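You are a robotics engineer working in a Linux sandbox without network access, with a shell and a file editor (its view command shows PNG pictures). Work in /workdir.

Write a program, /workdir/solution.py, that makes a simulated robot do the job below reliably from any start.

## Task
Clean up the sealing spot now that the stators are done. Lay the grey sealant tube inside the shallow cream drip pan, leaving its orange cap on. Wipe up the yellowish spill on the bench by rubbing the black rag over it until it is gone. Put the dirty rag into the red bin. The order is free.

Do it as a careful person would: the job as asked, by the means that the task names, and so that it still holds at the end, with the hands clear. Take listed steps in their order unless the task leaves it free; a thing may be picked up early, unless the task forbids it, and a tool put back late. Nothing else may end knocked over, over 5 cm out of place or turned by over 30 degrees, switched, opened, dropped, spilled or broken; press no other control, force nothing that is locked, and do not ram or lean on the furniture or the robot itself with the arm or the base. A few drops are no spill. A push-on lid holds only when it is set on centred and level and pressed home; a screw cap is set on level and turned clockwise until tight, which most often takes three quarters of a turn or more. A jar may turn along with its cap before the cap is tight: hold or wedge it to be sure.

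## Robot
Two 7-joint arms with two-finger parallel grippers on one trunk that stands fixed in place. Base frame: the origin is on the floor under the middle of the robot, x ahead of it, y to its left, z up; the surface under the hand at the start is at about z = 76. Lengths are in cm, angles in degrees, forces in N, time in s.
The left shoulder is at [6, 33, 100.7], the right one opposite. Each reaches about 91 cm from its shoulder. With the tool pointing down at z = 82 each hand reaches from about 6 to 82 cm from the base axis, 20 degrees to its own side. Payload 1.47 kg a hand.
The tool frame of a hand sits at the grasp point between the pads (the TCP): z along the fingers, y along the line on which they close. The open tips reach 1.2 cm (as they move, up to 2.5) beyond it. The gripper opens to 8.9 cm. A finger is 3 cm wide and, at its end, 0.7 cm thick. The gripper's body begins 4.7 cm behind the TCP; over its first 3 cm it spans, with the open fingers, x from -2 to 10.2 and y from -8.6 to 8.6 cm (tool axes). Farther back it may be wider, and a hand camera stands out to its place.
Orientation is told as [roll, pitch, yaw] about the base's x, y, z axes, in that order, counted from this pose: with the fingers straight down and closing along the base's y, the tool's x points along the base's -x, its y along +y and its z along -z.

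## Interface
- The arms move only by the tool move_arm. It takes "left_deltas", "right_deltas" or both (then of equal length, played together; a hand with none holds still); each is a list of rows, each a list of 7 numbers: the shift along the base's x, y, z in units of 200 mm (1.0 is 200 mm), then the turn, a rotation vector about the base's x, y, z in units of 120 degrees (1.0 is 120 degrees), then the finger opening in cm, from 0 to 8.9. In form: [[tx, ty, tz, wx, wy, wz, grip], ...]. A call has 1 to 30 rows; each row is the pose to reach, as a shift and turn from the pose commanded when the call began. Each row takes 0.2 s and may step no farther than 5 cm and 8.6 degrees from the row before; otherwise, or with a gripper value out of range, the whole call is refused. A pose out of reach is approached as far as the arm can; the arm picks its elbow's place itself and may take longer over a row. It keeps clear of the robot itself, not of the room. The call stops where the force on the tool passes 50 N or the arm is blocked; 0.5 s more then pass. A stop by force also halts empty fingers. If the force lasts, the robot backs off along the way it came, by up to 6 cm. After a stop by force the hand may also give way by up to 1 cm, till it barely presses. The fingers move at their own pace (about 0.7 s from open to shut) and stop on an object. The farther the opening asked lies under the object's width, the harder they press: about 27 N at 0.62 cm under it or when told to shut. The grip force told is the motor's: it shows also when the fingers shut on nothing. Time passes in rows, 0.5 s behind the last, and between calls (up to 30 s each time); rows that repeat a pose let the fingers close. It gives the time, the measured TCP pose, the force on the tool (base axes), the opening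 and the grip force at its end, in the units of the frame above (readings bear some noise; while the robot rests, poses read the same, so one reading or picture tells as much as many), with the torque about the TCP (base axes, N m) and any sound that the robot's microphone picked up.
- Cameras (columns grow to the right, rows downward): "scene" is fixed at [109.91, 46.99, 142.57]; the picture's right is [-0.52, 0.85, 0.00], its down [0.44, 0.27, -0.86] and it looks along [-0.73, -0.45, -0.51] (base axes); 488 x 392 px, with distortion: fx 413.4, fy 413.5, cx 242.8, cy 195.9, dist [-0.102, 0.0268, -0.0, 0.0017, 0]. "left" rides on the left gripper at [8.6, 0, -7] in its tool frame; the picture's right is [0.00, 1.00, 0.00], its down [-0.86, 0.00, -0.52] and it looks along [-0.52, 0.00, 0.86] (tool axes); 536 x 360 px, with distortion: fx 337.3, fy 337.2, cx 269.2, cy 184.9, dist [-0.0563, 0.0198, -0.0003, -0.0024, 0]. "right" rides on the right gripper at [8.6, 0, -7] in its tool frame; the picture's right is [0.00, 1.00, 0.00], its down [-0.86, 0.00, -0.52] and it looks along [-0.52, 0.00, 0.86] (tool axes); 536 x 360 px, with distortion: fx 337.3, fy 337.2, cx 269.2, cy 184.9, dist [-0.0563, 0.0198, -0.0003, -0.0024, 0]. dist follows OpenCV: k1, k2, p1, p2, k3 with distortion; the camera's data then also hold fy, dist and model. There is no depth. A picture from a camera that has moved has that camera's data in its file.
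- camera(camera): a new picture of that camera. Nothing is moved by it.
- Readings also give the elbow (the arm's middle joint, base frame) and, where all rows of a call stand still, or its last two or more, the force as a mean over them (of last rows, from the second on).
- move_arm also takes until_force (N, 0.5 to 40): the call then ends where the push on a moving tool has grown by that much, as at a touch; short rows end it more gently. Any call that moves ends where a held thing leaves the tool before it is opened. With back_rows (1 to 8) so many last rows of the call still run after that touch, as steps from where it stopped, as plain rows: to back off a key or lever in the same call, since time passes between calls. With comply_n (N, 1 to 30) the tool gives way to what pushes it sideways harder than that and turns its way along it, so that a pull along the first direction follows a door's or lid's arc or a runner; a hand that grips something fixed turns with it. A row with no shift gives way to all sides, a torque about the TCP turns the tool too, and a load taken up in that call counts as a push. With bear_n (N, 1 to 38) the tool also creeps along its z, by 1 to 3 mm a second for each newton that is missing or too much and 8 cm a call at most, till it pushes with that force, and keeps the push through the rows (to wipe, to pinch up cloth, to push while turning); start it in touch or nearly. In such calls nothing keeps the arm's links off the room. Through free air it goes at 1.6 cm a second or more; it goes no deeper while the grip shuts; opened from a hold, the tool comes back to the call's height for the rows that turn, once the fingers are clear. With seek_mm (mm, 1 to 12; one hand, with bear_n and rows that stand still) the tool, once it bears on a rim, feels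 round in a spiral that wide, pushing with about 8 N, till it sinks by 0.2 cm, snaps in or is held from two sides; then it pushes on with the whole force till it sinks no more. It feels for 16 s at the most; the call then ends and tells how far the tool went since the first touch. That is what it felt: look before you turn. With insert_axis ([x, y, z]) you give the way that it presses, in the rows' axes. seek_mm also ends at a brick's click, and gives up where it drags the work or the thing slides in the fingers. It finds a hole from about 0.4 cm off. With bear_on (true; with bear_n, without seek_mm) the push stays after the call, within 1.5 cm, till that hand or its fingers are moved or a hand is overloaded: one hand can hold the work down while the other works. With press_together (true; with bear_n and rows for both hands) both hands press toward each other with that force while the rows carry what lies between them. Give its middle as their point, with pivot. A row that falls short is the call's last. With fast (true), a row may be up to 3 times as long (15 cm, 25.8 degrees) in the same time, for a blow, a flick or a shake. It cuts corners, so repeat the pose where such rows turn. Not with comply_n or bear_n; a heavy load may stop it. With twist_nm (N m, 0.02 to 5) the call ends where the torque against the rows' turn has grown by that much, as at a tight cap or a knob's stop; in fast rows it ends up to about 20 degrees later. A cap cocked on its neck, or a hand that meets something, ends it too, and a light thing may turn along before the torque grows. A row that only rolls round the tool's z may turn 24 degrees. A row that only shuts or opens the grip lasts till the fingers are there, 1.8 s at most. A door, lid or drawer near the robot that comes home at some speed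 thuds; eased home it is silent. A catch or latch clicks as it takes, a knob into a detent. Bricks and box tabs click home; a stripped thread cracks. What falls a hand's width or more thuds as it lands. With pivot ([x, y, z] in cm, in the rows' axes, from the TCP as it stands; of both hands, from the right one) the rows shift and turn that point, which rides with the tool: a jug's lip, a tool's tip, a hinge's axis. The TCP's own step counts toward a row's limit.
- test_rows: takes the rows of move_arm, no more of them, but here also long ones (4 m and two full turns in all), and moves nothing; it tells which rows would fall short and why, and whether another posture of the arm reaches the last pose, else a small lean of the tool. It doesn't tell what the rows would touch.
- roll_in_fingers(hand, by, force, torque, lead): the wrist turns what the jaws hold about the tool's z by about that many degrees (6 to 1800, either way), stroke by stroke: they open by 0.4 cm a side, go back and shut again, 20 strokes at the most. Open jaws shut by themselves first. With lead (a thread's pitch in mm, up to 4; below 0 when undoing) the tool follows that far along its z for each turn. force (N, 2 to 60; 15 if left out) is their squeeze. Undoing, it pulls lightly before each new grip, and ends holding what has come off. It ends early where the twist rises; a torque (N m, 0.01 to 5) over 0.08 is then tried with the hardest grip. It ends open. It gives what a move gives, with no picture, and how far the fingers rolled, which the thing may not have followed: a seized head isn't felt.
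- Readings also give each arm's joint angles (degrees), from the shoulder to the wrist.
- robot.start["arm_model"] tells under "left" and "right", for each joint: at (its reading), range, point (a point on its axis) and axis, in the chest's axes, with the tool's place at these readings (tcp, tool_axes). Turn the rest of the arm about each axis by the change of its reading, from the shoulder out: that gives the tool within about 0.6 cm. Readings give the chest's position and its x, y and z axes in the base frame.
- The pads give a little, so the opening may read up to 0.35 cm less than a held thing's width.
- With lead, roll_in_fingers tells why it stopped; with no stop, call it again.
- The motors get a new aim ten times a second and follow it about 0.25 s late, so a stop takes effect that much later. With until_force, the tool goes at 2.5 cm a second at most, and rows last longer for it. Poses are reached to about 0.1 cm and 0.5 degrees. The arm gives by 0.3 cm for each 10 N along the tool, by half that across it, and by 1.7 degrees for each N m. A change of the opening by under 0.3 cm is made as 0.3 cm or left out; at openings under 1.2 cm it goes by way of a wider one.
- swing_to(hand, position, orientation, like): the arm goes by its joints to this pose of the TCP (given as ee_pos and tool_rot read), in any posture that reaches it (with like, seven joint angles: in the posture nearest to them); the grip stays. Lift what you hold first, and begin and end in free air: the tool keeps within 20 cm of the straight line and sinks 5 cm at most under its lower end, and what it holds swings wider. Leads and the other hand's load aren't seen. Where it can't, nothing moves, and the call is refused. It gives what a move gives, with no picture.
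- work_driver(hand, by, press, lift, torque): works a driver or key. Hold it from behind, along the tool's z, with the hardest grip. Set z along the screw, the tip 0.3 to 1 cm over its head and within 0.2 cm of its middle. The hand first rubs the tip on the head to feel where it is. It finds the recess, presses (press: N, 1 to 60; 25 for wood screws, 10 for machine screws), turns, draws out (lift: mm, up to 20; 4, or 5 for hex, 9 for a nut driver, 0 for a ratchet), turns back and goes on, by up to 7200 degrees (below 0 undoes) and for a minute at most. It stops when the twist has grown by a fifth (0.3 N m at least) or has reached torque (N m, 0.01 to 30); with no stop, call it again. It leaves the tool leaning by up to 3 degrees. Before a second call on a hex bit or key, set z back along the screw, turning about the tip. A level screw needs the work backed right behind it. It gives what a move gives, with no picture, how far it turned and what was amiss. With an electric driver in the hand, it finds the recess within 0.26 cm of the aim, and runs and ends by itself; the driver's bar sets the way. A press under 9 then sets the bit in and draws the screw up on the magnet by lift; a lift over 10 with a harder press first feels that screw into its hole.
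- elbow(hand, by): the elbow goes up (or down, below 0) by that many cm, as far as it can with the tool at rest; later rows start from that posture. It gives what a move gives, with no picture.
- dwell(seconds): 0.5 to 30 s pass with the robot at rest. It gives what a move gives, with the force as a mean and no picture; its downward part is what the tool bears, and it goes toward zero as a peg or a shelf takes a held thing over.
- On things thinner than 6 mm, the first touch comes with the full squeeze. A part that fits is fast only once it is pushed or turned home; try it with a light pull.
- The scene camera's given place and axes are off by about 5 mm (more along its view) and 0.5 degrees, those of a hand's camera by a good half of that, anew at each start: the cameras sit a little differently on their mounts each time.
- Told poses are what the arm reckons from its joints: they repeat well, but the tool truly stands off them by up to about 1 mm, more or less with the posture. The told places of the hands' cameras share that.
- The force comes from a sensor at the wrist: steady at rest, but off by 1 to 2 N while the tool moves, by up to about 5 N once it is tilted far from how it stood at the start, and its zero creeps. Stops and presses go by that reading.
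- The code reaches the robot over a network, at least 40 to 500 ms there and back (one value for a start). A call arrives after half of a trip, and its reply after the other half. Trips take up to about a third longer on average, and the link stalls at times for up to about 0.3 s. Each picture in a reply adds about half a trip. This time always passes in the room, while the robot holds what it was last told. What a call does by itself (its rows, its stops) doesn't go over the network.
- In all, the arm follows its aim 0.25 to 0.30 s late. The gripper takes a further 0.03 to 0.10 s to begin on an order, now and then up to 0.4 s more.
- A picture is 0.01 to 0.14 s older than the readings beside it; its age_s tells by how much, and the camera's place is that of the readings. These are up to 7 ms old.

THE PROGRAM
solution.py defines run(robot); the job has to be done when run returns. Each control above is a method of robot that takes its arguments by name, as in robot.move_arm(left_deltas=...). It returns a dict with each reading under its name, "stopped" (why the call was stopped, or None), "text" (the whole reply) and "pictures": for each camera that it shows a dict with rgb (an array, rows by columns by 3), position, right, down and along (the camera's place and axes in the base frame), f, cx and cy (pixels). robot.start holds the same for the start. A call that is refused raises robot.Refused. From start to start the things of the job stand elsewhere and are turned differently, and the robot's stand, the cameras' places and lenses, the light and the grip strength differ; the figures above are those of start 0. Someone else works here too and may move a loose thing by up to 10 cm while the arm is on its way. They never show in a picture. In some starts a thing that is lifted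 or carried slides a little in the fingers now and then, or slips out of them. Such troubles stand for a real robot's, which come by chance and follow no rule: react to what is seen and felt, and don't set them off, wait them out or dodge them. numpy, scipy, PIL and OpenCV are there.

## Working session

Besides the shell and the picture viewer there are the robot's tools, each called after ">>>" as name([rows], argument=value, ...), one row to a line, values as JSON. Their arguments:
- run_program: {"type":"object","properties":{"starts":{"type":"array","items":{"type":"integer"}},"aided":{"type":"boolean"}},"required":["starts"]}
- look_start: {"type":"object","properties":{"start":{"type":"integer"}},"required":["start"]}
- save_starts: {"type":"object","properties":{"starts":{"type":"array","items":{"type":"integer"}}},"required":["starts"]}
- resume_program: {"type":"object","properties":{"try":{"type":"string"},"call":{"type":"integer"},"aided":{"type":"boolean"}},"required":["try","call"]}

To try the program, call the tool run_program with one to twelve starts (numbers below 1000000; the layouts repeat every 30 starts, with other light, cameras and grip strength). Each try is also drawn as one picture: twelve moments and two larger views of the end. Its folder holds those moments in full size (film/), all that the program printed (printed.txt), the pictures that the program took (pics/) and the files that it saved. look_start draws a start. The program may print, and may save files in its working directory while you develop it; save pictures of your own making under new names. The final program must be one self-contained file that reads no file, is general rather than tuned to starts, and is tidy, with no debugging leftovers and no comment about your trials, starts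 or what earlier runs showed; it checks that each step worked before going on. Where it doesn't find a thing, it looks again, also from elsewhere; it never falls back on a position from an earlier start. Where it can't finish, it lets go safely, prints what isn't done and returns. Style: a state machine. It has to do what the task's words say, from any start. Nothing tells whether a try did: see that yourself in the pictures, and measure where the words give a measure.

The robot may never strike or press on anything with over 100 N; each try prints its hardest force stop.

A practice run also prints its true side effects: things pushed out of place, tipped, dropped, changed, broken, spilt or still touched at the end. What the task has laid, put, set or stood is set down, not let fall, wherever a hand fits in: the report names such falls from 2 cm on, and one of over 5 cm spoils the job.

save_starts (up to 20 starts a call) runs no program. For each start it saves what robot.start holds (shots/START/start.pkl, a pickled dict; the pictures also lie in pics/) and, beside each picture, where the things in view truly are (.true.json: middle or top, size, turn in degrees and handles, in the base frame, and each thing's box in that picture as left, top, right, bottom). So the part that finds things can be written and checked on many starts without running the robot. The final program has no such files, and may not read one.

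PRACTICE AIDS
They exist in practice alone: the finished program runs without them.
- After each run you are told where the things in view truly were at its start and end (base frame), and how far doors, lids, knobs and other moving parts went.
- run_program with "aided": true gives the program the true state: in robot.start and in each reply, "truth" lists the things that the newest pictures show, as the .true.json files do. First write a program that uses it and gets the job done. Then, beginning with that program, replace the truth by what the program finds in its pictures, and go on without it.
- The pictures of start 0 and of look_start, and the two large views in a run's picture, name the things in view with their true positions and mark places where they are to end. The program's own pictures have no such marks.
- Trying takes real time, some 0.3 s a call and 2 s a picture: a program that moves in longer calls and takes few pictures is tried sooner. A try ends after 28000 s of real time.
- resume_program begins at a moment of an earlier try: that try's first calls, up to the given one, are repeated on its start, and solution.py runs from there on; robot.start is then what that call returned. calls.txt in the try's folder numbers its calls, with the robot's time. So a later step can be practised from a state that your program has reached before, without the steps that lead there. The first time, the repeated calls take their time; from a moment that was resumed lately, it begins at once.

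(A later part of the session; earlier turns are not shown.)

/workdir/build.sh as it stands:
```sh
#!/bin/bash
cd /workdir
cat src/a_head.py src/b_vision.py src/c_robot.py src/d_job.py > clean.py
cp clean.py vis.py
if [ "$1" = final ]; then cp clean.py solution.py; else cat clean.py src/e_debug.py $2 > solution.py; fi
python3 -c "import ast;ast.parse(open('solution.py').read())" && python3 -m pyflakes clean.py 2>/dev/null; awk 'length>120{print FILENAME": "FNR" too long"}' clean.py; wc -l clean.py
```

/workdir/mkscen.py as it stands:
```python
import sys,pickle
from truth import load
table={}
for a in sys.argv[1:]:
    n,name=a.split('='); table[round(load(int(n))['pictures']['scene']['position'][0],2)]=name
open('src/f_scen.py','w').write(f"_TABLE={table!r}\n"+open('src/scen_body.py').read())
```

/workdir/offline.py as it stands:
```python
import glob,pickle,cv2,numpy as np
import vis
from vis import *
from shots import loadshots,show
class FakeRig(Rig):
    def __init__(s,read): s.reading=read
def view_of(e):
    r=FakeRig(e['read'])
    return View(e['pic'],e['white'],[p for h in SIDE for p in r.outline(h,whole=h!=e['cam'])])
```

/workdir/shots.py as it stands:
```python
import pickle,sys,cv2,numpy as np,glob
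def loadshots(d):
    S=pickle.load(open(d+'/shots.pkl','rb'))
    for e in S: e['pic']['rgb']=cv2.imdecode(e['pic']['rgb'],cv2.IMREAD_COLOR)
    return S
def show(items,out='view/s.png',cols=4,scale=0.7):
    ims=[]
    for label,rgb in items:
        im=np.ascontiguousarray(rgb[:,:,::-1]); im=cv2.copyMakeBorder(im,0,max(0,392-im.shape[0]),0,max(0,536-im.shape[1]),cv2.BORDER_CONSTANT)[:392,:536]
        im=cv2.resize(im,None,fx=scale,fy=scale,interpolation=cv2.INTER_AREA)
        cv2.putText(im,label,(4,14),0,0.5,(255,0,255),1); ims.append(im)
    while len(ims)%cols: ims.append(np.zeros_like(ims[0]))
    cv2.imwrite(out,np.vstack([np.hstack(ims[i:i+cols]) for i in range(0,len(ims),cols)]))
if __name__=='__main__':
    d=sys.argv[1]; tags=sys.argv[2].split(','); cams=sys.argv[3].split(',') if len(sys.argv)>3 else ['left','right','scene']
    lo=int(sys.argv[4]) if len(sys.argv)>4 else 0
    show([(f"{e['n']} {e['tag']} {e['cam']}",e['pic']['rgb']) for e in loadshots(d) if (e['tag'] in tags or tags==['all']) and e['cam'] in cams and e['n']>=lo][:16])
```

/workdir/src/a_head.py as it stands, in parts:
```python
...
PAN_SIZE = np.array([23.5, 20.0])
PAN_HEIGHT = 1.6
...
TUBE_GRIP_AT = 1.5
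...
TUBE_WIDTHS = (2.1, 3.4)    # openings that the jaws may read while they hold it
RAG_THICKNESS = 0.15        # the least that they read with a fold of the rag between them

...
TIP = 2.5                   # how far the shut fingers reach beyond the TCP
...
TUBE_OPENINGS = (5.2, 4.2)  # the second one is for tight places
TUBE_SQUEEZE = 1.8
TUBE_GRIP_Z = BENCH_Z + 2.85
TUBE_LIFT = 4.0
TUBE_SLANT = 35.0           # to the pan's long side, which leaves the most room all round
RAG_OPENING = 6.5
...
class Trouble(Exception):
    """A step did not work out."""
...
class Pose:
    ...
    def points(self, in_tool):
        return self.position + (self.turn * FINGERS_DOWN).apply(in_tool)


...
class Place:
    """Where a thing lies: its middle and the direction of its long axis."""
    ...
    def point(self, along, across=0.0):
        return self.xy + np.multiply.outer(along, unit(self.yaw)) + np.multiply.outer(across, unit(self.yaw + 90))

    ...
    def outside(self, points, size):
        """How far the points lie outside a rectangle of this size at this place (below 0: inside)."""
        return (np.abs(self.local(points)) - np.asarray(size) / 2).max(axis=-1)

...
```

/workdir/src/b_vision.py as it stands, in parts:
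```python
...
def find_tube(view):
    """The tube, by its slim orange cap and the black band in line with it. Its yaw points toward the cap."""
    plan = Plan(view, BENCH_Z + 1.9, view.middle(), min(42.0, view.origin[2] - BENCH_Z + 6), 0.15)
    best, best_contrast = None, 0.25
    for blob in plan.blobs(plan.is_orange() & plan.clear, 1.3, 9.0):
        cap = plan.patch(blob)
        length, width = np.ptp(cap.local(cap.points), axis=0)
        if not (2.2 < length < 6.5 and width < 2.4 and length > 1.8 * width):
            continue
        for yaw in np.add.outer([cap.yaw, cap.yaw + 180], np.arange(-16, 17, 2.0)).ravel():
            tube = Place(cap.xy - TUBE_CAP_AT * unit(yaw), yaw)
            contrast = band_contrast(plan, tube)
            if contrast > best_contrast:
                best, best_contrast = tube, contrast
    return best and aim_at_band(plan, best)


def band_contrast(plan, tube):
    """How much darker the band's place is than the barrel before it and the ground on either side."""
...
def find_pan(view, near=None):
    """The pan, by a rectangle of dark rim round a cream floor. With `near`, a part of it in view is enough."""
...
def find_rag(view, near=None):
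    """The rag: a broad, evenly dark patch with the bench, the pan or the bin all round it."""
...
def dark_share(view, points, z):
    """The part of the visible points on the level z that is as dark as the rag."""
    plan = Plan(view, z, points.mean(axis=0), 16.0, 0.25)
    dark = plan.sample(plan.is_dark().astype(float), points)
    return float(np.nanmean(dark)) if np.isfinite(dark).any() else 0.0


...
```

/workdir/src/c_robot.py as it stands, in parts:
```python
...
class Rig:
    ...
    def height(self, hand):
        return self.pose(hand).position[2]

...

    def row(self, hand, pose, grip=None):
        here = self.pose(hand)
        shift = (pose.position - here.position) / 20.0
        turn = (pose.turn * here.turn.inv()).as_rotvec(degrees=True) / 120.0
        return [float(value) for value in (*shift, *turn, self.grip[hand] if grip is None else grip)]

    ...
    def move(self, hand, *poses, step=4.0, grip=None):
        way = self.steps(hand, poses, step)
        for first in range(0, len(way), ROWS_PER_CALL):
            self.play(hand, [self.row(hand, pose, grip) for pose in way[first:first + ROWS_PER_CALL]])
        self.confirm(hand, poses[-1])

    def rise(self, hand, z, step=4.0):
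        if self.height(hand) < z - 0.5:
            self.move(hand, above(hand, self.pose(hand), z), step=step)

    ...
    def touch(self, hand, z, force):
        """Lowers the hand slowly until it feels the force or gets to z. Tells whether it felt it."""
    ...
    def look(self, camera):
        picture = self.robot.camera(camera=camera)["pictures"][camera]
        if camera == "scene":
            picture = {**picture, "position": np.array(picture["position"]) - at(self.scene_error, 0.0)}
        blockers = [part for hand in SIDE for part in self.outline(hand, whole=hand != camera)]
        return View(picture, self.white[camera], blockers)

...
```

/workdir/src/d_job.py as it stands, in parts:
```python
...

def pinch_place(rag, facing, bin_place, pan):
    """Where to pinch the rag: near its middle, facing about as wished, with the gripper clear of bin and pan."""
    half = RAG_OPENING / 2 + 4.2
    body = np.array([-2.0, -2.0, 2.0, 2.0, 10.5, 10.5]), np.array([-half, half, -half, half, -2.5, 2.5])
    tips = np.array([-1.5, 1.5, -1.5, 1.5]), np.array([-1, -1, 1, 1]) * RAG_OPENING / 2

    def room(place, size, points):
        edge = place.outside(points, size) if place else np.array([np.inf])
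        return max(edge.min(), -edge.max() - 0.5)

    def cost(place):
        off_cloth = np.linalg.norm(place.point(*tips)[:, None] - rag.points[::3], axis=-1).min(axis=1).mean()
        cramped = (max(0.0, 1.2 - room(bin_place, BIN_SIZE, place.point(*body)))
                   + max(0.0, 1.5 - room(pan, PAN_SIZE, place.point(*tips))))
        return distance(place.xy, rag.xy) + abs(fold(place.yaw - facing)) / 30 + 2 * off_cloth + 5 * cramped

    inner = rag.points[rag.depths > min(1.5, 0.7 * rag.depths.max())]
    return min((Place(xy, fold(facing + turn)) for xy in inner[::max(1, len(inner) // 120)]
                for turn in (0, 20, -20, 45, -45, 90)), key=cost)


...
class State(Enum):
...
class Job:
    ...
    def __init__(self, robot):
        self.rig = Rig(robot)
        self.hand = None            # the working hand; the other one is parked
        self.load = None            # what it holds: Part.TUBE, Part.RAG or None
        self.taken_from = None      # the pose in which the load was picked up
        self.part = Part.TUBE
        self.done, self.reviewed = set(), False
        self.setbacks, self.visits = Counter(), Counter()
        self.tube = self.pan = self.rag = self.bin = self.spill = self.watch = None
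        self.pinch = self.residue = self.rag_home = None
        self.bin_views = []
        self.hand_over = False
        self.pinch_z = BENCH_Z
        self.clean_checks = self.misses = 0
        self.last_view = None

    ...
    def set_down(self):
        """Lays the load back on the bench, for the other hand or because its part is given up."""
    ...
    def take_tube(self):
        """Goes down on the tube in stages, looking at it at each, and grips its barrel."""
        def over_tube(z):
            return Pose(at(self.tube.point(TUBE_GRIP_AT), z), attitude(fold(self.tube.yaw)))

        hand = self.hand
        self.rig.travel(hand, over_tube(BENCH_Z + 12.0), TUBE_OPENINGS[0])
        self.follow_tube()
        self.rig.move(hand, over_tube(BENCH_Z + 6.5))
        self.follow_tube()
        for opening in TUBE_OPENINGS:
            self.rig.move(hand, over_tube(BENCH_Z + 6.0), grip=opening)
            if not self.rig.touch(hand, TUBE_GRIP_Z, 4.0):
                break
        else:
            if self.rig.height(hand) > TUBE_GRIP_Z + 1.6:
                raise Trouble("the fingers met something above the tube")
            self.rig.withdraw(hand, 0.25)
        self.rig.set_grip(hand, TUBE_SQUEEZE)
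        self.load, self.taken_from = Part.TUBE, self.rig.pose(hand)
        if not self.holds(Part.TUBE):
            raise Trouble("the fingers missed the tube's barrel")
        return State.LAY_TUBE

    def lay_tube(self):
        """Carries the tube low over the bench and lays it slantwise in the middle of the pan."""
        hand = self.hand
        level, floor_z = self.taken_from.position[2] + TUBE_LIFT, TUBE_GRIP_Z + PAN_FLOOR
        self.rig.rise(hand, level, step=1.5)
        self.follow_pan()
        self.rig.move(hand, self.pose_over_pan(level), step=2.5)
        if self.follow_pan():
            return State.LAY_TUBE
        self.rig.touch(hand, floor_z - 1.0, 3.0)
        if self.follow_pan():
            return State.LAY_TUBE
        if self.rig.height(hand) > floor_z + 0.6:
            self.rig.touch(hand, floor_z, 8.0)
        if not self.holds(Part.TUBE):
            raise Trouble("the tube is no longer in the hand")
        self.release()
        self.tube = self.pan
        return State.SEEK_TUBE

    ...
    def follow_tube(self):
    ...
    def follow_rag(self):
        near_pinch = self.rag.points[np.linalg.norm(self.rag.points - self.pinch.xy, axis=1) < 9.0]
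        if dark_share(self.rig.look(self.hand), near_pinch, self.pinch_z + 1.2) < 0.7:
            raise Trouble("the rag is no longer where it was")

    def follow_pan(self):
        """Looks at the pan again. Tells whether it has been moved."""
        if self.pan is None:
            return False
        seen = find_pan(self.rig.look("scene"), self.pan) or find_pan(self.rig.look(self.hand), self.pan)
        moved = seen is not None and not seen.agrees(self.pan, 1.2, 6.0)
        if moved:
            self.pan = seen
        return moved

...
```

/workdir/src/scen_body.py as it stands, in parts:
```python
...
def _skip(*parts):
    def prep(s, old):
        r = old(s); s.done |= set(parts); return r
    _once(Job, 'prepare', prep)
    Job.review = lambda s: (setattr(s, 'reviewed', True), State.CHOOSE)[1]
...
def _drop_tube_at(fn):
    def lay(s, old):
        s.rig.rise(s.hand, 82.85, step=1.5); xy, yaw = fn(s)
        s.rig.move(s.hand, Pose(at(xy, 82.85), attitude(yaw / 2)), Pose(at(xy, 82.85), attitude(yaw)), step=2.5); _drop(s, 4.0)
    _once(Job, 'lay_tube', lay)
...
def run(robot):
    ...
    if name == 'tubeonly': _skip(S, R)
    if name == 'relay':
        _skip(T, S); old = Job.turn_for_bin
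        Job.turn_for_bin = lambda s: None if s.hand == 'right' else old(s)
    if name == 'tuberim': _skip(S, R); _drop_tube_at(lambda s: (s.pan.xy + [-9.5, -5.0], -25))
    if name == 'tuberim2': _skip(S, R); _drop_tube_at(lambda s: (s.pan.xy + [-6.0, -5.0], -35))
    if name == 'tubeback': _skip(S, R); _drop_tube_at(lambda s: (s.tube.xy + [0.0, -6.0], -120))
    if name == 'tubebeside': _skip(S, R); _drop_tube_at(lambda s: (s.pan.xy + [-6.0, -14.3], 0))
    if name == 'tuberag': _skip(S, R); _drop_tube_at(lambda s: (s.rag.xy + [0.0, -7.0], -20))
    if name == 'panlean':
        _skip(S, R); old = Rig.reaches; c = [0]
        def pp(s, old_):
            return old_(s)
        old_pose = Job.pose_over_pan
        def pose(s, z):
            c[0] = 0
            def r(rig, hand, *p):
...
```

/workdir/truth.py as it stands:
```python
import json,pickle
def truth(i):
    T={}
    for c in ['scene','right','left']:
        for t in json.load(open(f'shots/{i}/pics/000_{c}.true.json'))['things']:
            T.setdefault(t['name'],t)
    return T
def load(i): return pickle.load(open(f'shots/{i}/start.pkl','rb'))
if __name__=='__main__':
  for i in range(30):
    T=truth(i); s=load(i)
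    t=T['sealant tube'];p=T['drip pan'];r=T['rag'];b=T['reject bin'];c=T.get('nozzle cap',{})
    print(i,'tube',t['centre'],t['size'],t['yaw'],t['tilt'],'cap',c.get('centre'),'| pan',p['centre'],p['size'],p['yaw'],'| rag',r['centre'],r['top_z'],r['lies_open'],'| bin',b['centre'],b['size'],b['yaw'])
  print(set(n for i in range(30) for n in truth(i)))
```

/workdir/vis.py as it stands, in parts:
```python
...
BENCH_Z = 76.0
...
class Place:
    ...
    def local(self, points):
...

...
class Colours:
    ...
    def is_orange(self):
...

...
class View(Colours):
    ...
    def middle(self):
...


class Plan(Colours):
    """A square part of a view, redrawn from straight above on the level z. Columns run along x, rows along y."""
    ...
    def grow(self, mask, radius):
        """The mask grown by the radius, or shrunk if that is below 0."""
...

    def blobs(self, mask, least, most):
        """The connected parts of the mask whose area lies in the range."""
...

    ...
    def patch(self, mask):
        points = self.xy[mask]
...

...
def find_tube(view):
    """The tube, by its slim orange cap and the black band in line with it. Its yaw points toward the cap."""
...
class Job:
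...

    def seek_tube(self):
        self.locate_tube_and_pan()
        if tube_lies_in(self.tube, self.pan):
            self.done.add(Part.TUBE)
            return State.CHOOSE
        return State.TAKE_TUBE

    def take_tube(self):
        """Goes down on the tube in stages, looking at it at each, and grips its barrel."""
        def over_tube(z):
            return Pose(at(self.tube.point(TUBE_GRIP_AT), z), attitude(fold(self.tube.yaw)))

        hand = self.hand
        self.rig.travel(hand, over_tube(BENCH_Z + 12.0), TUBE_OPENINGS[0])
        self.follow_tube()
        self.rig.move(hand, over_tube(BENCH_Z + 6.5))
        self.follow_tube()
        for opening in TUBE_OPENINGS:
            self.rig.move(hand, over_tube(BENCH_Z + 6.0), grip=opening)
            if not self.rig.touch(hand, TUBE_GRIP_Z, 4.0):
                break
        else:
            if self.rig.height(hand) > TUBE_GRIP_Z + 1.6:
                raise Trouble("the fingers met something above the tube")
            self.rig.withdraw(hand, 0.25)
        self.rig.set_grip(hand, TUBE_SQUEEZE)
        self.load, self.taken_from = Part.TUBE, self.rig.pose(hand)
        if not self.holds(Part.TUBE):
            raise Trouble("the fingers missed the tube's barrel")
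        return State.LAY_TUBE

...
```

View /workdir/view/a.png

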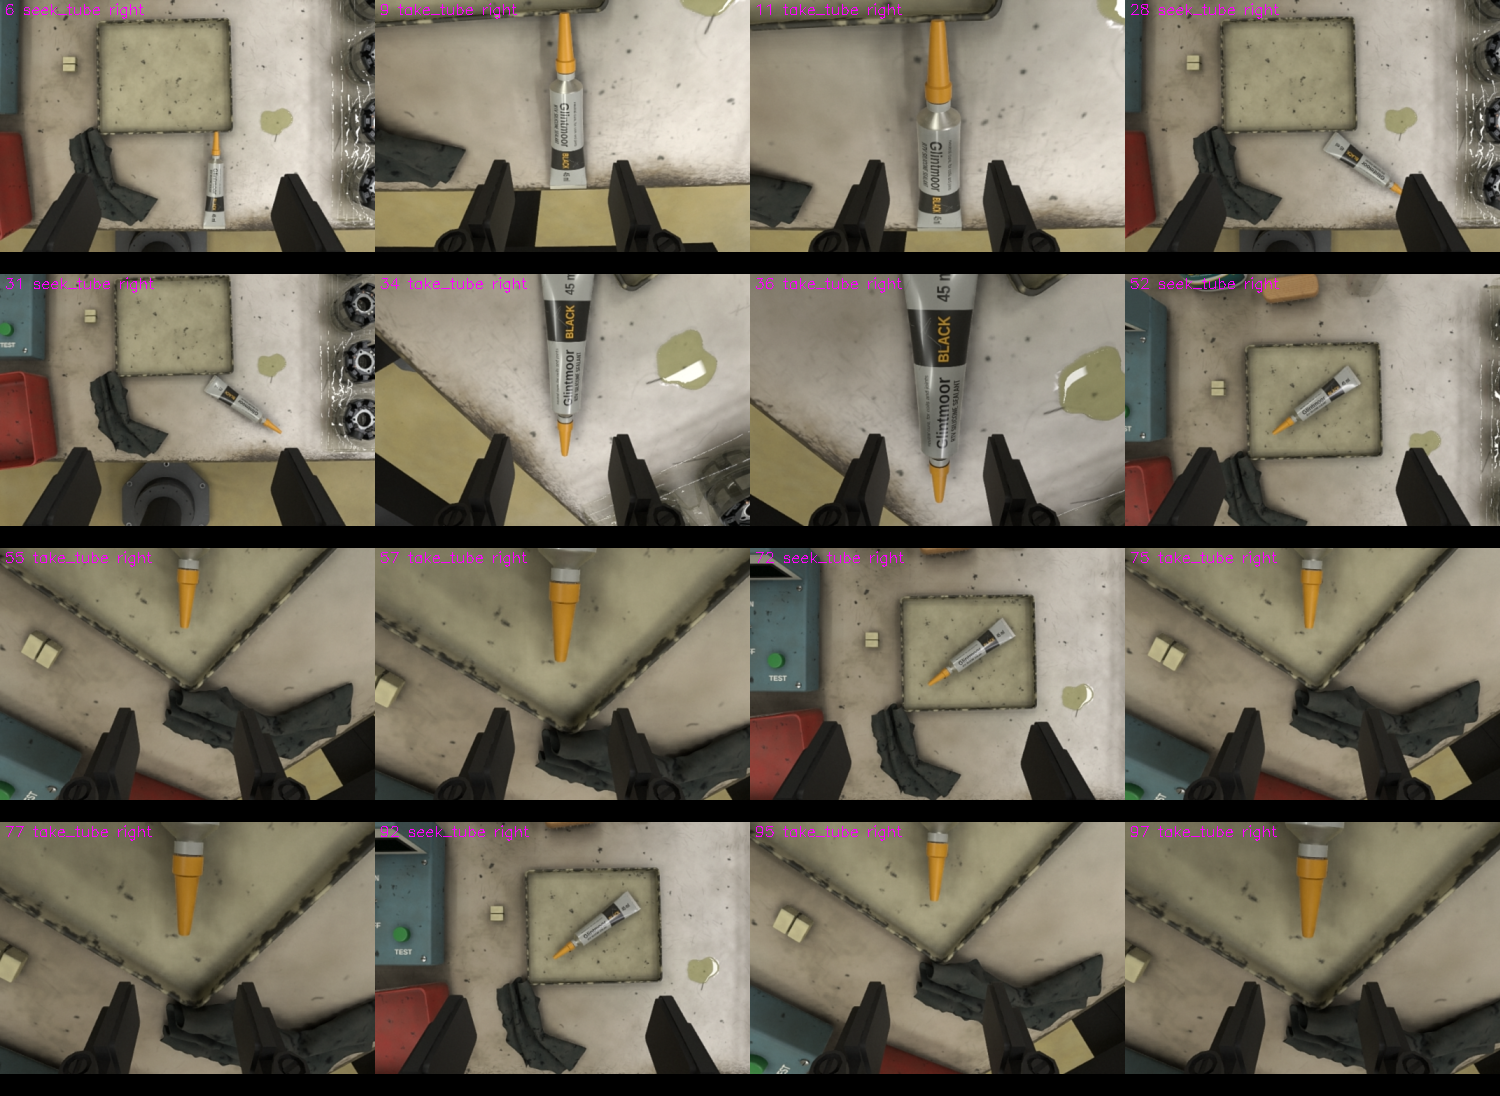

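View /workdir/view/s.png

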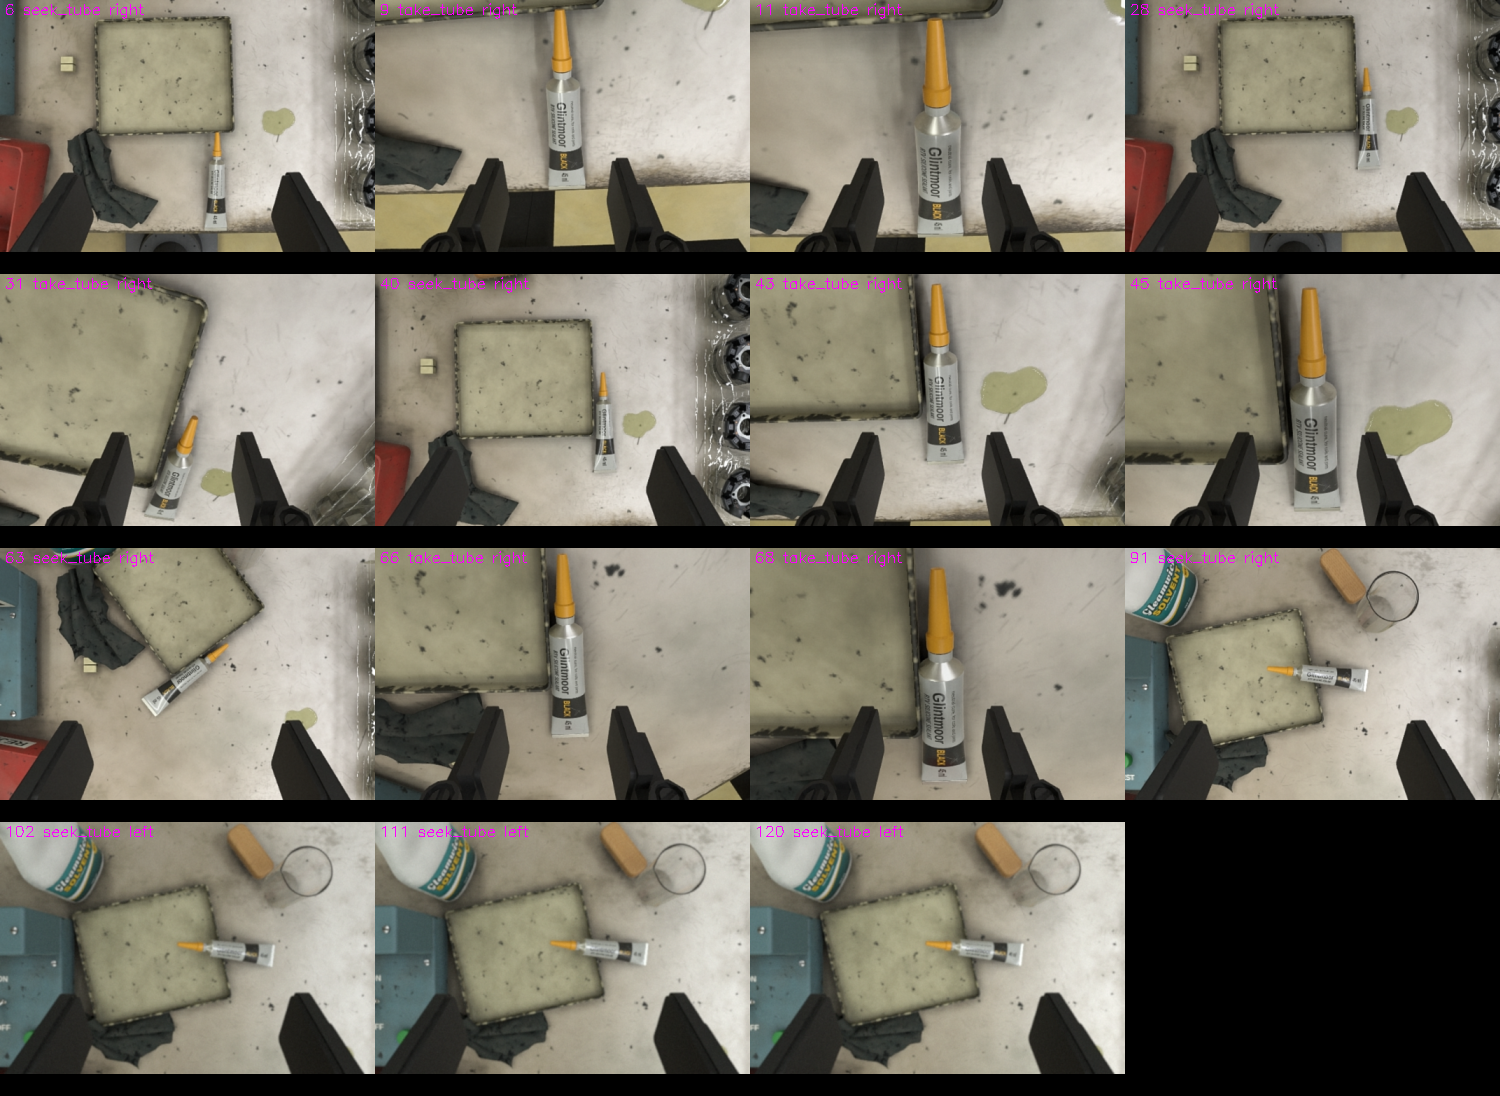

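```bash
cd /workdir; cat > t5.py <<'EOF'
from offline import *
import sys
rows=[]
for d in sorted(glob.glob('runs/01[0-9]_*')):
    try: S=loadshots(d)
    except Exception as e: continue
    for e in S:
        if e['cam']=='scene' or e['tag'] not in ('prepare','seek_tube','take_tube','review'): continue
        v=view_of(e)
        plan = Plan(v, BENCH_Z + 1.9, v.middle(), min(42.0, v.origin[2] - BENCH_Z + 6), 0.15)
        t=find_tube(v)
        out=[]
        for blob in plan.blobs(plan.is_orange() & plan.clear, 1.3, 9.0):
            cap=plan.patch(blob); L=cap.local(cap.points); length,width=np.ptp(L,axis=0)
            if not (2.2 < length < 6.5 and width < 2.4 and length > 1.8 * width): continue
            a=L[:,0]; mid=(a.max()+a.min())/2
            tap=(np.mean(a<mid)-np.mean(a>mid))
            yaw=cap.yaw+(0 if tap>0 else 180)
            cut=(plan.grow(blob,0.3)&~plan.clear).any()
            dif=None if not t else round((t.yaw-yaw+180)%360-180)
            out.append((round(length,1),round(width,1),round(abs(tap),2),int(cut),dif))
        print(d[5:],e['n'],e['tag'][:4],round(v.origin[2]-76),out)
EOF
python3 t5.py > view/t5.txt; wc -l view/t5.txt; python3 - <<'EOF'
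import re,ast
import numpy as np
T=[]
for l in open('/workdir/view/t5.txt'):
    h,o=l.split(' [',1); o=eval('['+o)
    for c in o:
        T.append(c[2])
        if c[4] is None or abs(c[4])>9 or c[2]<0.14 or c[3]: print(h,c)
    if not o: print(h,'none')
print(np.percentile(T,[0,5,50,95,100]))
EOF
```

```text
153 view/t5.txt
010_start3 91 revi 40 (np.float64(2.9), np.float64(1.5), np.float64(0.04), 0, None)
010_start3 92 revi 27 none
010_start3 94 revi 30 none
010_start3 97 revi 42 (np.float64(3.2), np.float64(0.6), np.float64(0.15), 1, -27)
011_start1 25 seek 42 (np.float64(4.9), np.float64(0.3), np.float64(0.03), 0, 138)
011_start1 93 revi 40 (np.float64(2.5), np.float64(1.1), np.float64(0.22), 0, None)
011_start1 94 revi 29 none
011_start1 96 revi 30 none
011_start1 99 revi 42 (np.float64(3.3), np.float64(0.7), np.float64(0.11), 1, -29)
011_start12 95 revi 40 none
011_start12 96 revi 30 none
011_start12 98 revi 30 none
011_start14 91 revi 40 none
011_start14 92 revi 27 none
011_start14 94 revi 30 none
011_start15 137 revi 40 (np.float64(3.0), np.float64(1.6), np.float64(0.03), 0, None)
011_start15 138 revi 27 (np.float64(4.1), np.float64(2.0), np.float64(0.2), 1, None)
011_start15 140 revi 30 none
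011_start17 25 seek 42 (np.float64(3.2), np.float64(0.6), np.float64(0.17), 1, -26)
011_start17 93 revi 40 none
011_start17 94 revi 29 none
011_start17 96 revi 30 none
011_start17 99 revi 42 (np.float64(3.0), np.float64(0.5), np.float64(0.19), 1, -29)
011_start18 9 take 19 (np.float64(4.2), np.float64(1.4), np.float64(0.21), 1, 0)
011_start18 93 revi 40 (np.float64(3.3), np.float64(1.8), np.float64(0.08), 0, -161)
011_start18 94 revi 29 none
011_start18 96 revi 30 none
011_start18 99 revi 42 (np.float64(5.1), np.float64(0.4), np.float64(0.14), 0, 139)
011_start9 91 revi 40 none
011_start9 92 revi 27 (np.float64(4.1), np.float64(1.7), np.float64(0.18), 1, -160)
011_start9 94 revi 30 none
012_start20 31 take 19 (np.float64(4.0), np.float64(1.3), np.float64(0.2), 1, -1)
012_start21 3 prep 48 (np.float64(3.9), np.float64(1.2), np.float64(0.12), 0, 1)
012_start21 28 seek 42 none
012_start21 52 seek 42 (np.float64(3.8), np.float64(1.4), np.float64(0.2), 0, -175)
012_start21 55 take 19 (np.float64(4.0), np.float64(1.4), np.float64(0.2), 0, -177)
012_start21 57 take 13 (np.float64(4.1), np.float64(1.4), np.float64(0.2), 0, -176)
012_start21 72 seek 42 (np.float64(3.9), np.float64(1.4), np.float64(0.21), 0, -176)
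012_start21 72 seek 42 (np.float64(3.9), np.float64(0.5), np.float64(0.1), 1, -146)
012_start21 75 take 19 (np.float64(4.0), np.float64(1.4), np.float64(0.2), 0, -176)
012_start21 77 take 13 (np.float64(4.1), np.float64(1.4), np.float64(0.2), 0, -175)
012_start21 92 seek 42 (np.float64(3.9), np.float64(1.4), np.float64(0.19), 0, -175)
012_start21 92 seek 42 (np.float64(4.2), np.float64(0.5), np.float64(0.08), 1, 35)
012_start21 95 take 19 (np.float64(4.0), np.float64(1.4), np.float64(0.21), 0, -176)
012_start21 97 take 13 (np.float64(4.1), np.float64(1.4), np.float64(0.21), 0, -176)
012_start21 112 seek 42 (np.float64(3.9), np.float64(1.4), np.float64(0.22), 0, -175)
012_start21 112 seek 42 (np.float64(3.8), np.float64(0.5), np.float64(0.07), 1, 35)
012_start21 115 take 19 (np.float64(4.0), np.float64(1.4), np.float64(0.2), 0, -176)
012_start21 117 take 14 (np.float64(4.1), np.float64(1.4), np.float64(0.2), 0, -176)
012_start21 132 seek 42 (np.float64(3.9), np.float64(1.4), np.float64(0.2), 0, -176)
012_start21 135 take 19 (np.float64(4.0), np.float64(1.4), np.float64(0.21), 0, -176)
012_start21 137 take 14 (np.float64(4.1), np.float64(1.4), np.float64(0.19), 0, -174)
012_start25 28 seek 42 (np.float64(3.9), np.float64(1.2), np.float64(0.24), 0, -163)
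012_start25 91 seek 42 (np.float64(2.4), np.float64(0.8), np.float64(0.15), 0, -72)
012_start25 91 seek 42 (np.float64(3.4), np.float64(0.8), np.float64(0.05), 0, 123)
012_start25 102 seek 42 (np.float64(3.7), np.float64(0.5), np.float64(0.03), 0, -74)
012_start25 102 seek 42 (np.float64(3.2), np.float64(0.6), np.float64(0.03), 0, 121)
012_start25 111 seek 42 (np.float64(3.8), np.float64(0.6), np.float64(0.05), 0, -74)
012_start25 111 seek 42 (np.float64(3.2), np.float64(0.6), np.float64(0.01), 0, 121)
012_start25 120 seek 42 (np.float64(3.8), np.float64(0.6), np.float64(0.03), 0, 106)
012_start25 120 seek 42 (np.float64(3.2), np.float64(0.6), np.float64(0.0), 0, -60)
[0.    0.045 0.2   0.23  0.26 ]
```

```bash
cd /workdir; python3 shots.py runs/012_start27 seek_rag,take_rag,bin_rag,recover right,left 20; grep -n -A14 'BIN_RAG' runs/012_start27/log.txt | cut -c1-190 | head -70
```

```text
19:BIN_RAG tube (43.9,-12.8,-1) pan (62.4,-3.8,-89) rag (44.2,6.6,32) bin (42.1,31.4,89) spill (54.6,-23.9,-73) pinch (43.2,6.8,32) res None clean 0
20-    26 test_rows right hand would fall short: row 1, 2 (row 1: the arm is stretched; short by 6.5 cm and 5.0 degrees; no clear posture reaches the last pose from here;
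21-    27 test_rows right hand would fall short: row 1, 2 (row 1: the arm is stretched; short by 6.5 cm and 3.0 degrees; no clear posture reaches the last pose from here;
22-    28 test_rows right hand would fall short: row 1 (row 1: the arm is stretched; short by 0.9 cm and 1.0 degrees; another posture of the arm reaches the last pose)
23-    29 test_rows every row is in reach
24-    30 move_arm r 4  t 36.2 [42.1, 31.3, 96.1] [0, 12, -116] F [0.5, -0.1, 0.3] w 0.0 21.8 j [51, 54, 24, 44, -20, 73, 3]  
25-  TROUBLE Trouble('the rag is not in the hand')
26-RECOVER tube (43.9,-12.8,-1) pan (62.4,-3.8,-89) rag (44.2,6.6,32) bin (42.1,31.4,89) spill (54.6,-23.9,-73) pinch (43.2,6.8,32) res None clean 0
27-    32 dwell r 0  t 37.7 [42.1, 31.3, 96.0] [0, 12, -115] F [0.5, 0.1, 0.4] w 0.0 21.3 j [51, 54, 24, 44, -20, 73, 3]  
28-    34 move_arm r 3  t 39.9 [42.1, 31.3, 96.0] [0, 12, -115] F [0.3, -0.1, 0.1] w 4.48 0.0 j [51, 54, 24, 44, -20, 73, 3]  
29-    35 move_arm r 2  t 41.0 [41.8, 30.7, 99.3] [0, 12, -115] F [0.5, -0.3, -0.5] w 4.48 0.0 j [51, 52, 24, 40, -19, 78, 2]  
30-    36 move_arm r 2  t 42.1 [40.8, 28.9, 104.1] [0, 12, -115] F [0.0, 0.5, -0.7] w 4.48 0.1 j [50, 46, 24, 43, -18, 81, 2]  
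31-    37 swing_to r 0  t 44.7 [48.2, -12.0, 113.6] [0, 31, -180] F [0.1, 0.4, -0.3] w 4.48 0.1 j [29, -21, 3, 121, -18, 55, 39]  
32-SEEK_RAG tube (43.9,-12.8,-1) pan (62.4,-3.8,-89) rag (44.2,6.6,32) bin (42.1,31.4,89) spill (54.6,-23.9,-73) pinch (43.2,6.8,32) res None clean 0
33-TAKE_RAG tube (43.9,-12.8,-1) pan (62.4,-3.8,-89) rag (40.8,25.9,89) bin (42.1,31.4,89) spill (54.6,-23.9,-73) pinch (41.1,20.8,89) res None clean 0
```

View /workdir/view/s.png

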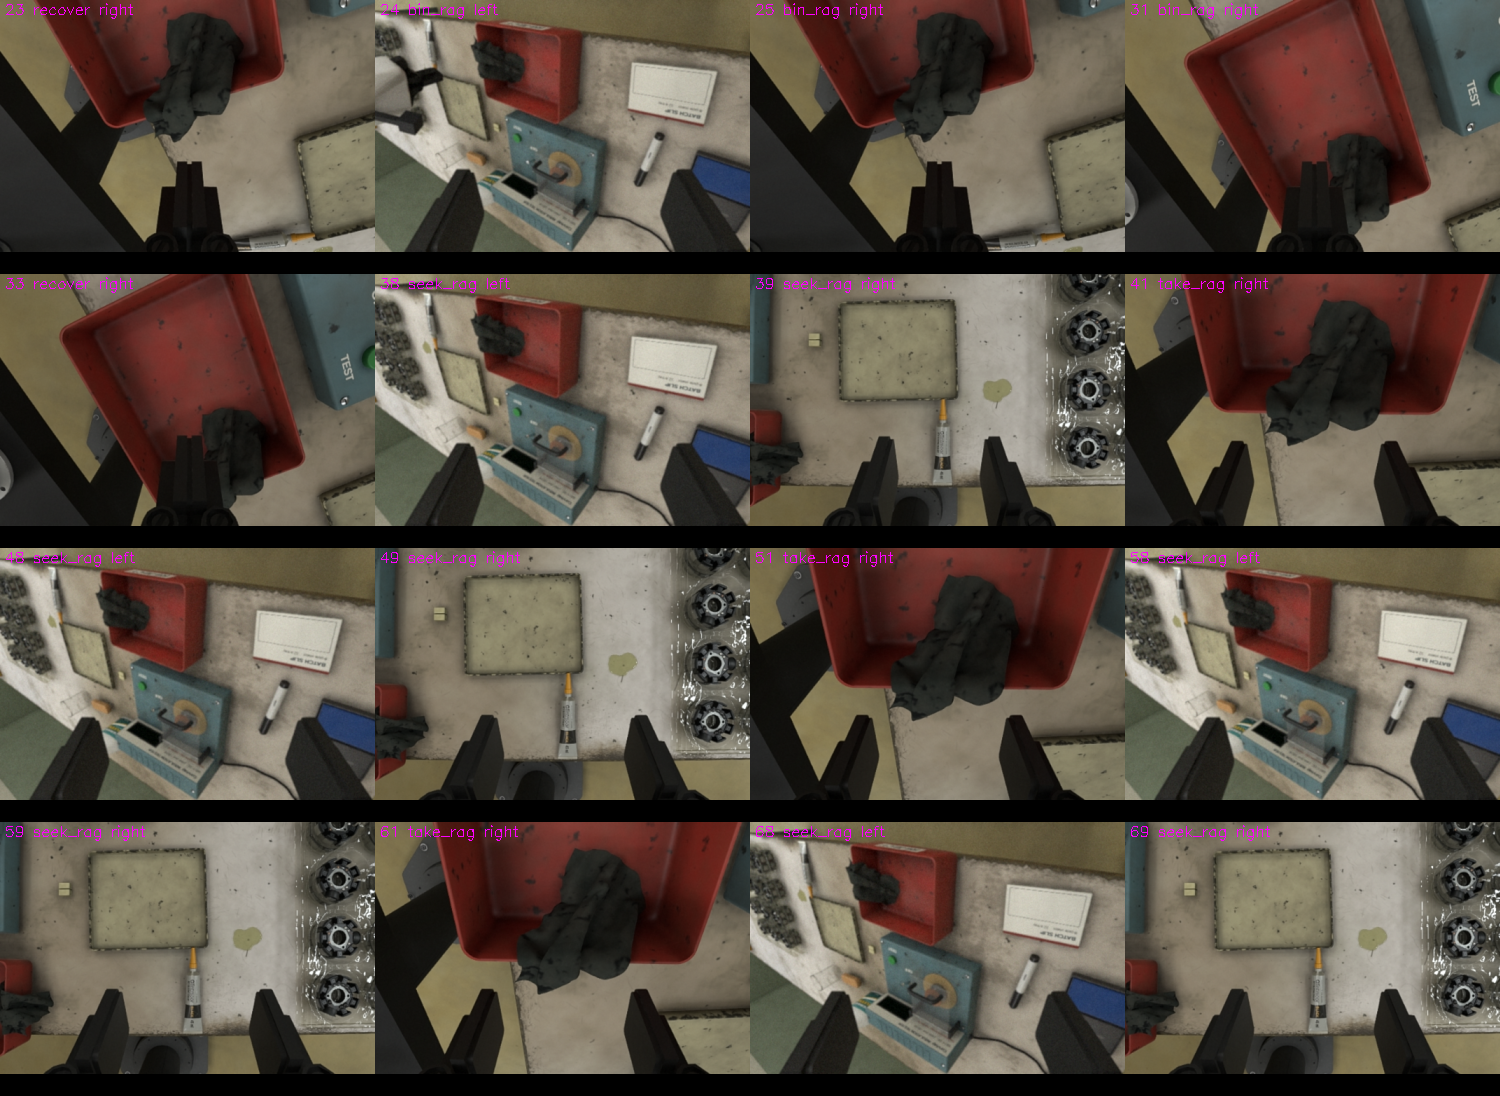

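```bash
cd /workdir; cp -r src src_v1; python3 - <<'EOF'
import re
def sub(path, old, new):
    s=open(path).read(); assert s.count(old)==1,(path,old,s.count(old)); open(path,'w').write(s.replace(old,new))
sub('src/b_vision.py','''    """The tube, by its slim orange cap and the black band in line with it. Its yaw points toward the cap."""''',
'''    """The tube, by its tapered orange cap and the black band behind it. Its yaw points toward the cap."""''')
sub('src/b_vision.py','''        length, width = np.ptp(cap.local(cap.points), axis=0)
        if not (2.2 < length < 6.5 and width < 2.4 and length > 1.8 * width):
            continue
        for yaw in np.add.outer([cap.yaw, cap.yaw + 180], np.arange(-16, 17, 2.0)).ravel():
''','''        along, across = cap.local(cap.points).T
        taper = np.sign((along.min() + along.max()) / 2 - along).mean()
        if not (2.8 < np.ptp(along) < 5.5 and 0.85 < np.ptp(across) < 0.45 * np.ptp(along) and abs(taper) > 0.05):
            continue
        for yaw in cap.yaw + (0.0 if taper > 0 else 180.0) + np.arange(-8, 9, 2.0):
''')
sub('src/a_head.py','''TUBE_GRIP_Z = BENCH_Z + 2.85
''','''TUBE_GRIP_Z = BENCH_Z + 2.85
TUBE_HIGH_GRIP_Z = BENCH_Z + PAN_HEIGHT + TIP + 0.1     # the tips pass over the pan's rim
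''')
sub('src/a_head.py','''RAG_THICKNESS =''','''TUBE_WEIGHT_LIMIT = 1.6     # any more, and something else hangs in the jaws too
RAG_THICKNESS =''')
sub('src/c_robot.py','''    def row(self, hand, pose, grip=None):''','''    def weigh(self, hand):
        """The downward pull on the resting hand, from the sensor's own zero."""
        self.reading = self.robot.dwell(seconds=0.5)
        return -self.reading[f"{hand}_contact_force"][2]

    def row(self, hand, pose, grip=None):''')
sub('src/d_job.py','''def pinch_place(rag''','''def is_hemmed_in(tube, pan, rag):
    """Whether the pan's rim or the rag lies where the fingers would shut on the tube."""
    jaws, size = Place(tube.point(TUBE_GRIP_AT), tube.yaw), np.array([4.4, 7.6])
    edge = pan.outside(jaws.point(*np.meshgrid(*np.linspace(-size / 2, size / 2, 9).T)), PAN_SIZE)
    at_rim = edge.min() < 0.0 and edge.max() > -0.6
    return at_rim or (rag is not None and jaws.outside(rag.points, size).min() < 0.0)


def pinch_place(rag''')
sub('src/d_job.py','''        """Goes down on the tube in stages, looking at it at each, and grips its barrel."""''',
'''        """Goes down on the tube in stages, looking at it at each, grips its barrel and lifts it."""''')
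sub('src/d_job.py','''        self.follow_tube()
        for opening in TUBE_OPENINGS:
            self.rig.move(hand, over_tube(BENCH_Z + 6.0), grip=opening)
            if not self.rig.touch(hand, TUBE_GRIP_Z, 4.0):
                break
''','''        self.follow_pan()
        empty = self.rig.weigh(hand)
        self.follow_tube()
        high = self.snagged or is_hemmed_in(self.tube, self.pan, find_rag(self.last_view))
        for opening in TUBE_OPENINGS:
            self.rig.move(hand, over_tube(BENCH_Z + 6.0), grip=opening)
            if not self.rig.touch(hand, TUBE_HIGH_GRIP_Z if high else TUBE_GRIP_Z, 4.0):
                break
''')
sub('src/d_job.py','''            raise Trouble("the fingers missed the tube's barrel")
        return State.LAY_TUBE
''','''            raise Trouble("the fingers missed the tube's barrel")
        self.rig.rise(hand, self.rig.height(hand) + TUBE_LIFT, step=1.5)
        self.snagged = self.rig.weigh(hand) - empty > TUBE_WEIGHT_LIMIT
        return State.SET_DOWN if self.snagged else State.LAY_TUBE
''')
sub('src/d_job.py','''        self.hand_over = False
''','''        self.hand_over = self.snagged = False
''')
sub('src/d_job.py','''        near_pinch = self.rag.points[np.linalg.norm(self.rag.points - self.pinch.xy, axis=1) < 9.0]
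        if dark_share(self.rig.look(self.hand), near_pinch, self.pinch_z + 1.2) < 0.7:
''','''        radius, z = (9.0, BENCH_Z + 1.2) if self.pinch_z == BENCH_Z else (2.0, self.pinch_z)
        near_pinch = self.rag.points[np.linalg.norm(self.rag.points - self.pinch.xy, axis=1) < radius]
        if dark_share(self.rig.look(self.hand), near_pinch, z) < 0.7:
''')
sub('src/d_job.py','''        seen = find_pan(self.rig.look("scene"), self.pan) or find_pan(self.rig.look(self.hand), self.pan)
''','''        scene = self.rig.look("scene")
        seen = find_pan(scene, self.pan) or find_pan(self.rig.look(self.hand), self.pan) or find_pan(scene)
''')
EOF
./build.sh dev; cat > t6.py <<'EOF'
from offline import *
import sys
for d in sorted(glob.glob('runs/01[0-9]_*')):
    S=loadshots(d); out=[]
    for e in S:
        if e['cam']=='scene' or e['tag'] not in ('prepare','seek_tube','take_tube','review'): continue
        v=view_of(e); t=find_tube(v)
        c=t and band_contrast(Plan(v,BENCH_Z+1.9,t.xy,12,0.15),t)
        out.append(f"{e['n']}{e['tag'][0]}:"+(f"({t.xy[0]:.1f},{t.xy[1]:.1f},{t.yaw:.0f}|{c:.2f})" if t else '-'))
    print(d[5:],' '.join(out[:12]))
EOF
python3 t6.py
```

```text
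1257 clean.py
010_start3 3p:(44.8,-17.9,-2|0.56) 6s:(44.7,-18.0,-1|0.63) 9t:(44.5,-18.1,-0|0.64) 11t:(44.4,-17.9,-2|0.48) 25s:(63.4,-9.2,58|0.45) 91r:- 92r:- 94r:- 97r:(63.4,-9.2,58|0.45)
011_start1 3p:(49.6,-17.8,-2|0.56) 6s:(49.5,-17.7,-2|0.66) 9t:(49.3,-17.9,-1|0.66) 11t:(49.3,-17.8,-2|0.49) 25s:(68.0,-8.9,56|0.50) 93r:- 94r:- 96r:- 99r:(67.9,-8.9,56|0.47)
011_start12 3p:(44.2,-17.8,-2|0.56) 6s:(44.2,-17.8,-2|0.58) 9t:(44.2,-18.1,-1|0.67) 11t:(44.2,-17.9,-2|0.51) 25s:(62.4,-8.8,57|0.43) 95r:- 96r:- 98r:- 101r:(62.4,-8.8,57|0.42)
011_start14 3p:(44.6,-22.8,-4|0.53) 6s:(44.6,-22.9,-2|0.62) 9t:(44.5,-23.0,-1|0.66) 11t:(44.4,-22.9,-2|0.51) 25s:(63.6,-14.2,57|0.41) 91r:- 92r:- 94r:- 97r:(63.5,-14.1,56|0.43)
011_start15 3p:(39.7,-17.5,-2|0.63) 6s:(39.6,-17.5,-2|0.66) 9t:(39.3,-17.8,-1|0.65) 11t:(39.3,-17.8,-1|0.47) 17s:(39.6,-17.6,-2|0.65) 20t:(39.3,-17.8,-1|0.63) 22t:(39.3,-17.8,-1|0.47) 28s:(39.7,-17.6,-1|0.65) 31t:(39.4,-17.8,-1|0.64) 33t:(39.3,-17.8,-1|0.46) 39s:(39.6,-17.6,-2|0.67) 42t:(39.3,-17.8,-1|0.63)
011_start16 3p:(49.4,-13.0,-1|0.55) 6s:(49.4,-12.9,-2|0.66) 9t:(49.3,-13.0,-1|0.67) 11t:(49.3,-13.0,-2|0.52)
011_start17 3p:(49.3,-22.2,-3|0.46) 6s:(49.2,-22.4,-2|0.64) 9t:(49.0,-22.7,-0|0.68) 11t:(49.0,-22.6,-1|0.52) 25s:(67.9,-13.1,58|0.50) 93r:- 94r:- 96r:- 99r:(67.8,-13.0,57|0.45)
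011_start18 3p:(44.1,-17.9,-1|0.61) 6s:(44.1,-17.9,-1|0.65) 9t:(44.4,-18.0,-0|0.65) 11t:(44.4,-17.8,-2|0.51) 25s:(62.7,-8.7,58|0.40) 93r:- 94r:- 96r:- 99r:(62.5,-8.6,56|0.43)
011_start9 3p:(39.5,-22.3,-3|0.61) 6s:(39.5,-22.5,-1|0.68) 9t:(39.3,-22.6,-1|0.66) 11t:(39.3,-22.6,-1|0.55) 25s:(58.0,-13.4,58|0.50) 91r:- 92r:- 94r:- 97r:(58.0,-13.4,58|0.50)
012_start16 3p:(49.4,-13.0,-1|0.57) 6s:(49.4,-12.9,-2|0.65) 9t:(49.4,-13.0,-1|0.67) 11t:(49.3,-13.0,-2|0.51) 27s:(68.2,-3.9,-55|0.45)
012_start20 3p:(44.3,-17.3,-3|0.52) 6s:(44.3,-17.4,-2|0.60) 9t:(44.2,-17.6,-1|0.66) 11t:(44.1,-17.5,-2|0.48) 28s:(47.6,-15.6,-67|0.50) 31t:(47.5,-16.0,-65|0.68) 33t:(47.6,-15.9,-66|0.57) 49s:(63.0,-8.2,-55|0.44)
012_start21 3p:(49.2,-17.8,-1|0.57) 6s:(49.2,-17.7,-1|0.67) 9t:(49.0,-17.8,-1|0.66) 11t:(49.0,-17.8,-1|0.51) 28s:- 31s:(51.2,-22.8,-125|0.58) 34t:(51.3,-23.2,-125|0.66) 36t:(51.3,-23.2,-126|0.62) 52s:(67.5,-9.0,128|0.56) 55t:- 57t:- 72s:(67.6,-8.9,129|0.54)
012_start22 3p:(49.1,-17.4,-2|0.53) 6s:(49.0,-17.4,-2|0.61) 9t:(49.0,-17.6,-2|0.65) 11t:(49.0,-17.8,-0|0.53) 27s:(67.1,-7.9,-55|0.45)
012_start24 3p:(44.1,-18.0,-2|0.59) 6s:(44.2,-18.2,-1|0.65) 9t:(44.0,-18.2,-1|0.65) 11t:(44.0,-18.2,-1|0.48) 30s:(62.3,-9.8,-54|0.45)
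012_start25 3p:(49.7,-12.6,-1|0.56) 6s:(49.5,-12.6,-2|0.64) 9t:(49.5,-12.7,-1|0.65) 11t:(49.3,-12.6,-2|0.44) 28s:(60.3,-17.0,-2|0.39) 31t:(59.9,-17.1,-1|0.47) 40s:(60.2,-17.1,-0|0.50) 43t:(60.1,-17.4,1|0.65) 45t:(60.1,-17.3,1|0.42) 63s:(68.4,-3.3,-54|0.47) 66t:(68.4,-3.6,-53|0.66) 68t:(68.3,-3.6,-53|0.57)
012_start26 3p:(44.4,-22.9,-3|0.53)
012_start27 3p:(43.9,-12.8,-1|0.66)
012_start28 3p:(39.7,-13.1,-1|0.64)
```

```bash
cd /workdir; python3 - <<'EOF'
def sub(path, old, new):
    s=open(path).read(); assert s.count(old)==1,(path,old,s.count(old)); open(path,'w').write(s.replace(old,new))
sub('src/d_job.py','''        return State.SET_DOWN if self.snagged else State.LAY_TUBE
''','''        if self.snagged:
            self.set_down()
            raise Trouble("something else came up with the tube")
        return State.LAY_TUBE
''')
sub('src/scen_body.py','''    if name == 'tuberag':''','''    if name == 'snag':
        _skip(S, R); _drop_tube_at(lambda s: (s.pan.xy + [-6.0, -14.3], 0)); globals()['is_hemmed_in'] = lambda *a: False
    if name == 'tuberag':''')
EOF
python3 mkscen.py 25=tubebeside 21=tubeback 27=ragrim 30=tuberim2 31=tuberag 32=ragrim2 33=ragrim3 34=ragpan 35=ragwipe 36=binmoved 37=snag; ./build.sh dev src/f_scen.py; head -1 src/f_scen.py
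```

```text
1260 clean.py
_TABLE={np.float64(120.38): 'tubebeside', np.float64(98.17): 'tubeback', np.float64(113.65): 'ragrim', np.float64(97.77): 'tuberim2', np.float64(109.8): 'tuberag', np.float64(110.16): 'ragrim2', np.float64(99.13): 'ragrim3', np.float64(79.95): 'ragpan', np.float64(113.73): 'ragwipe', np.float64(138.45): 'binmoved', np.float64(131.58): 'snag'}
```

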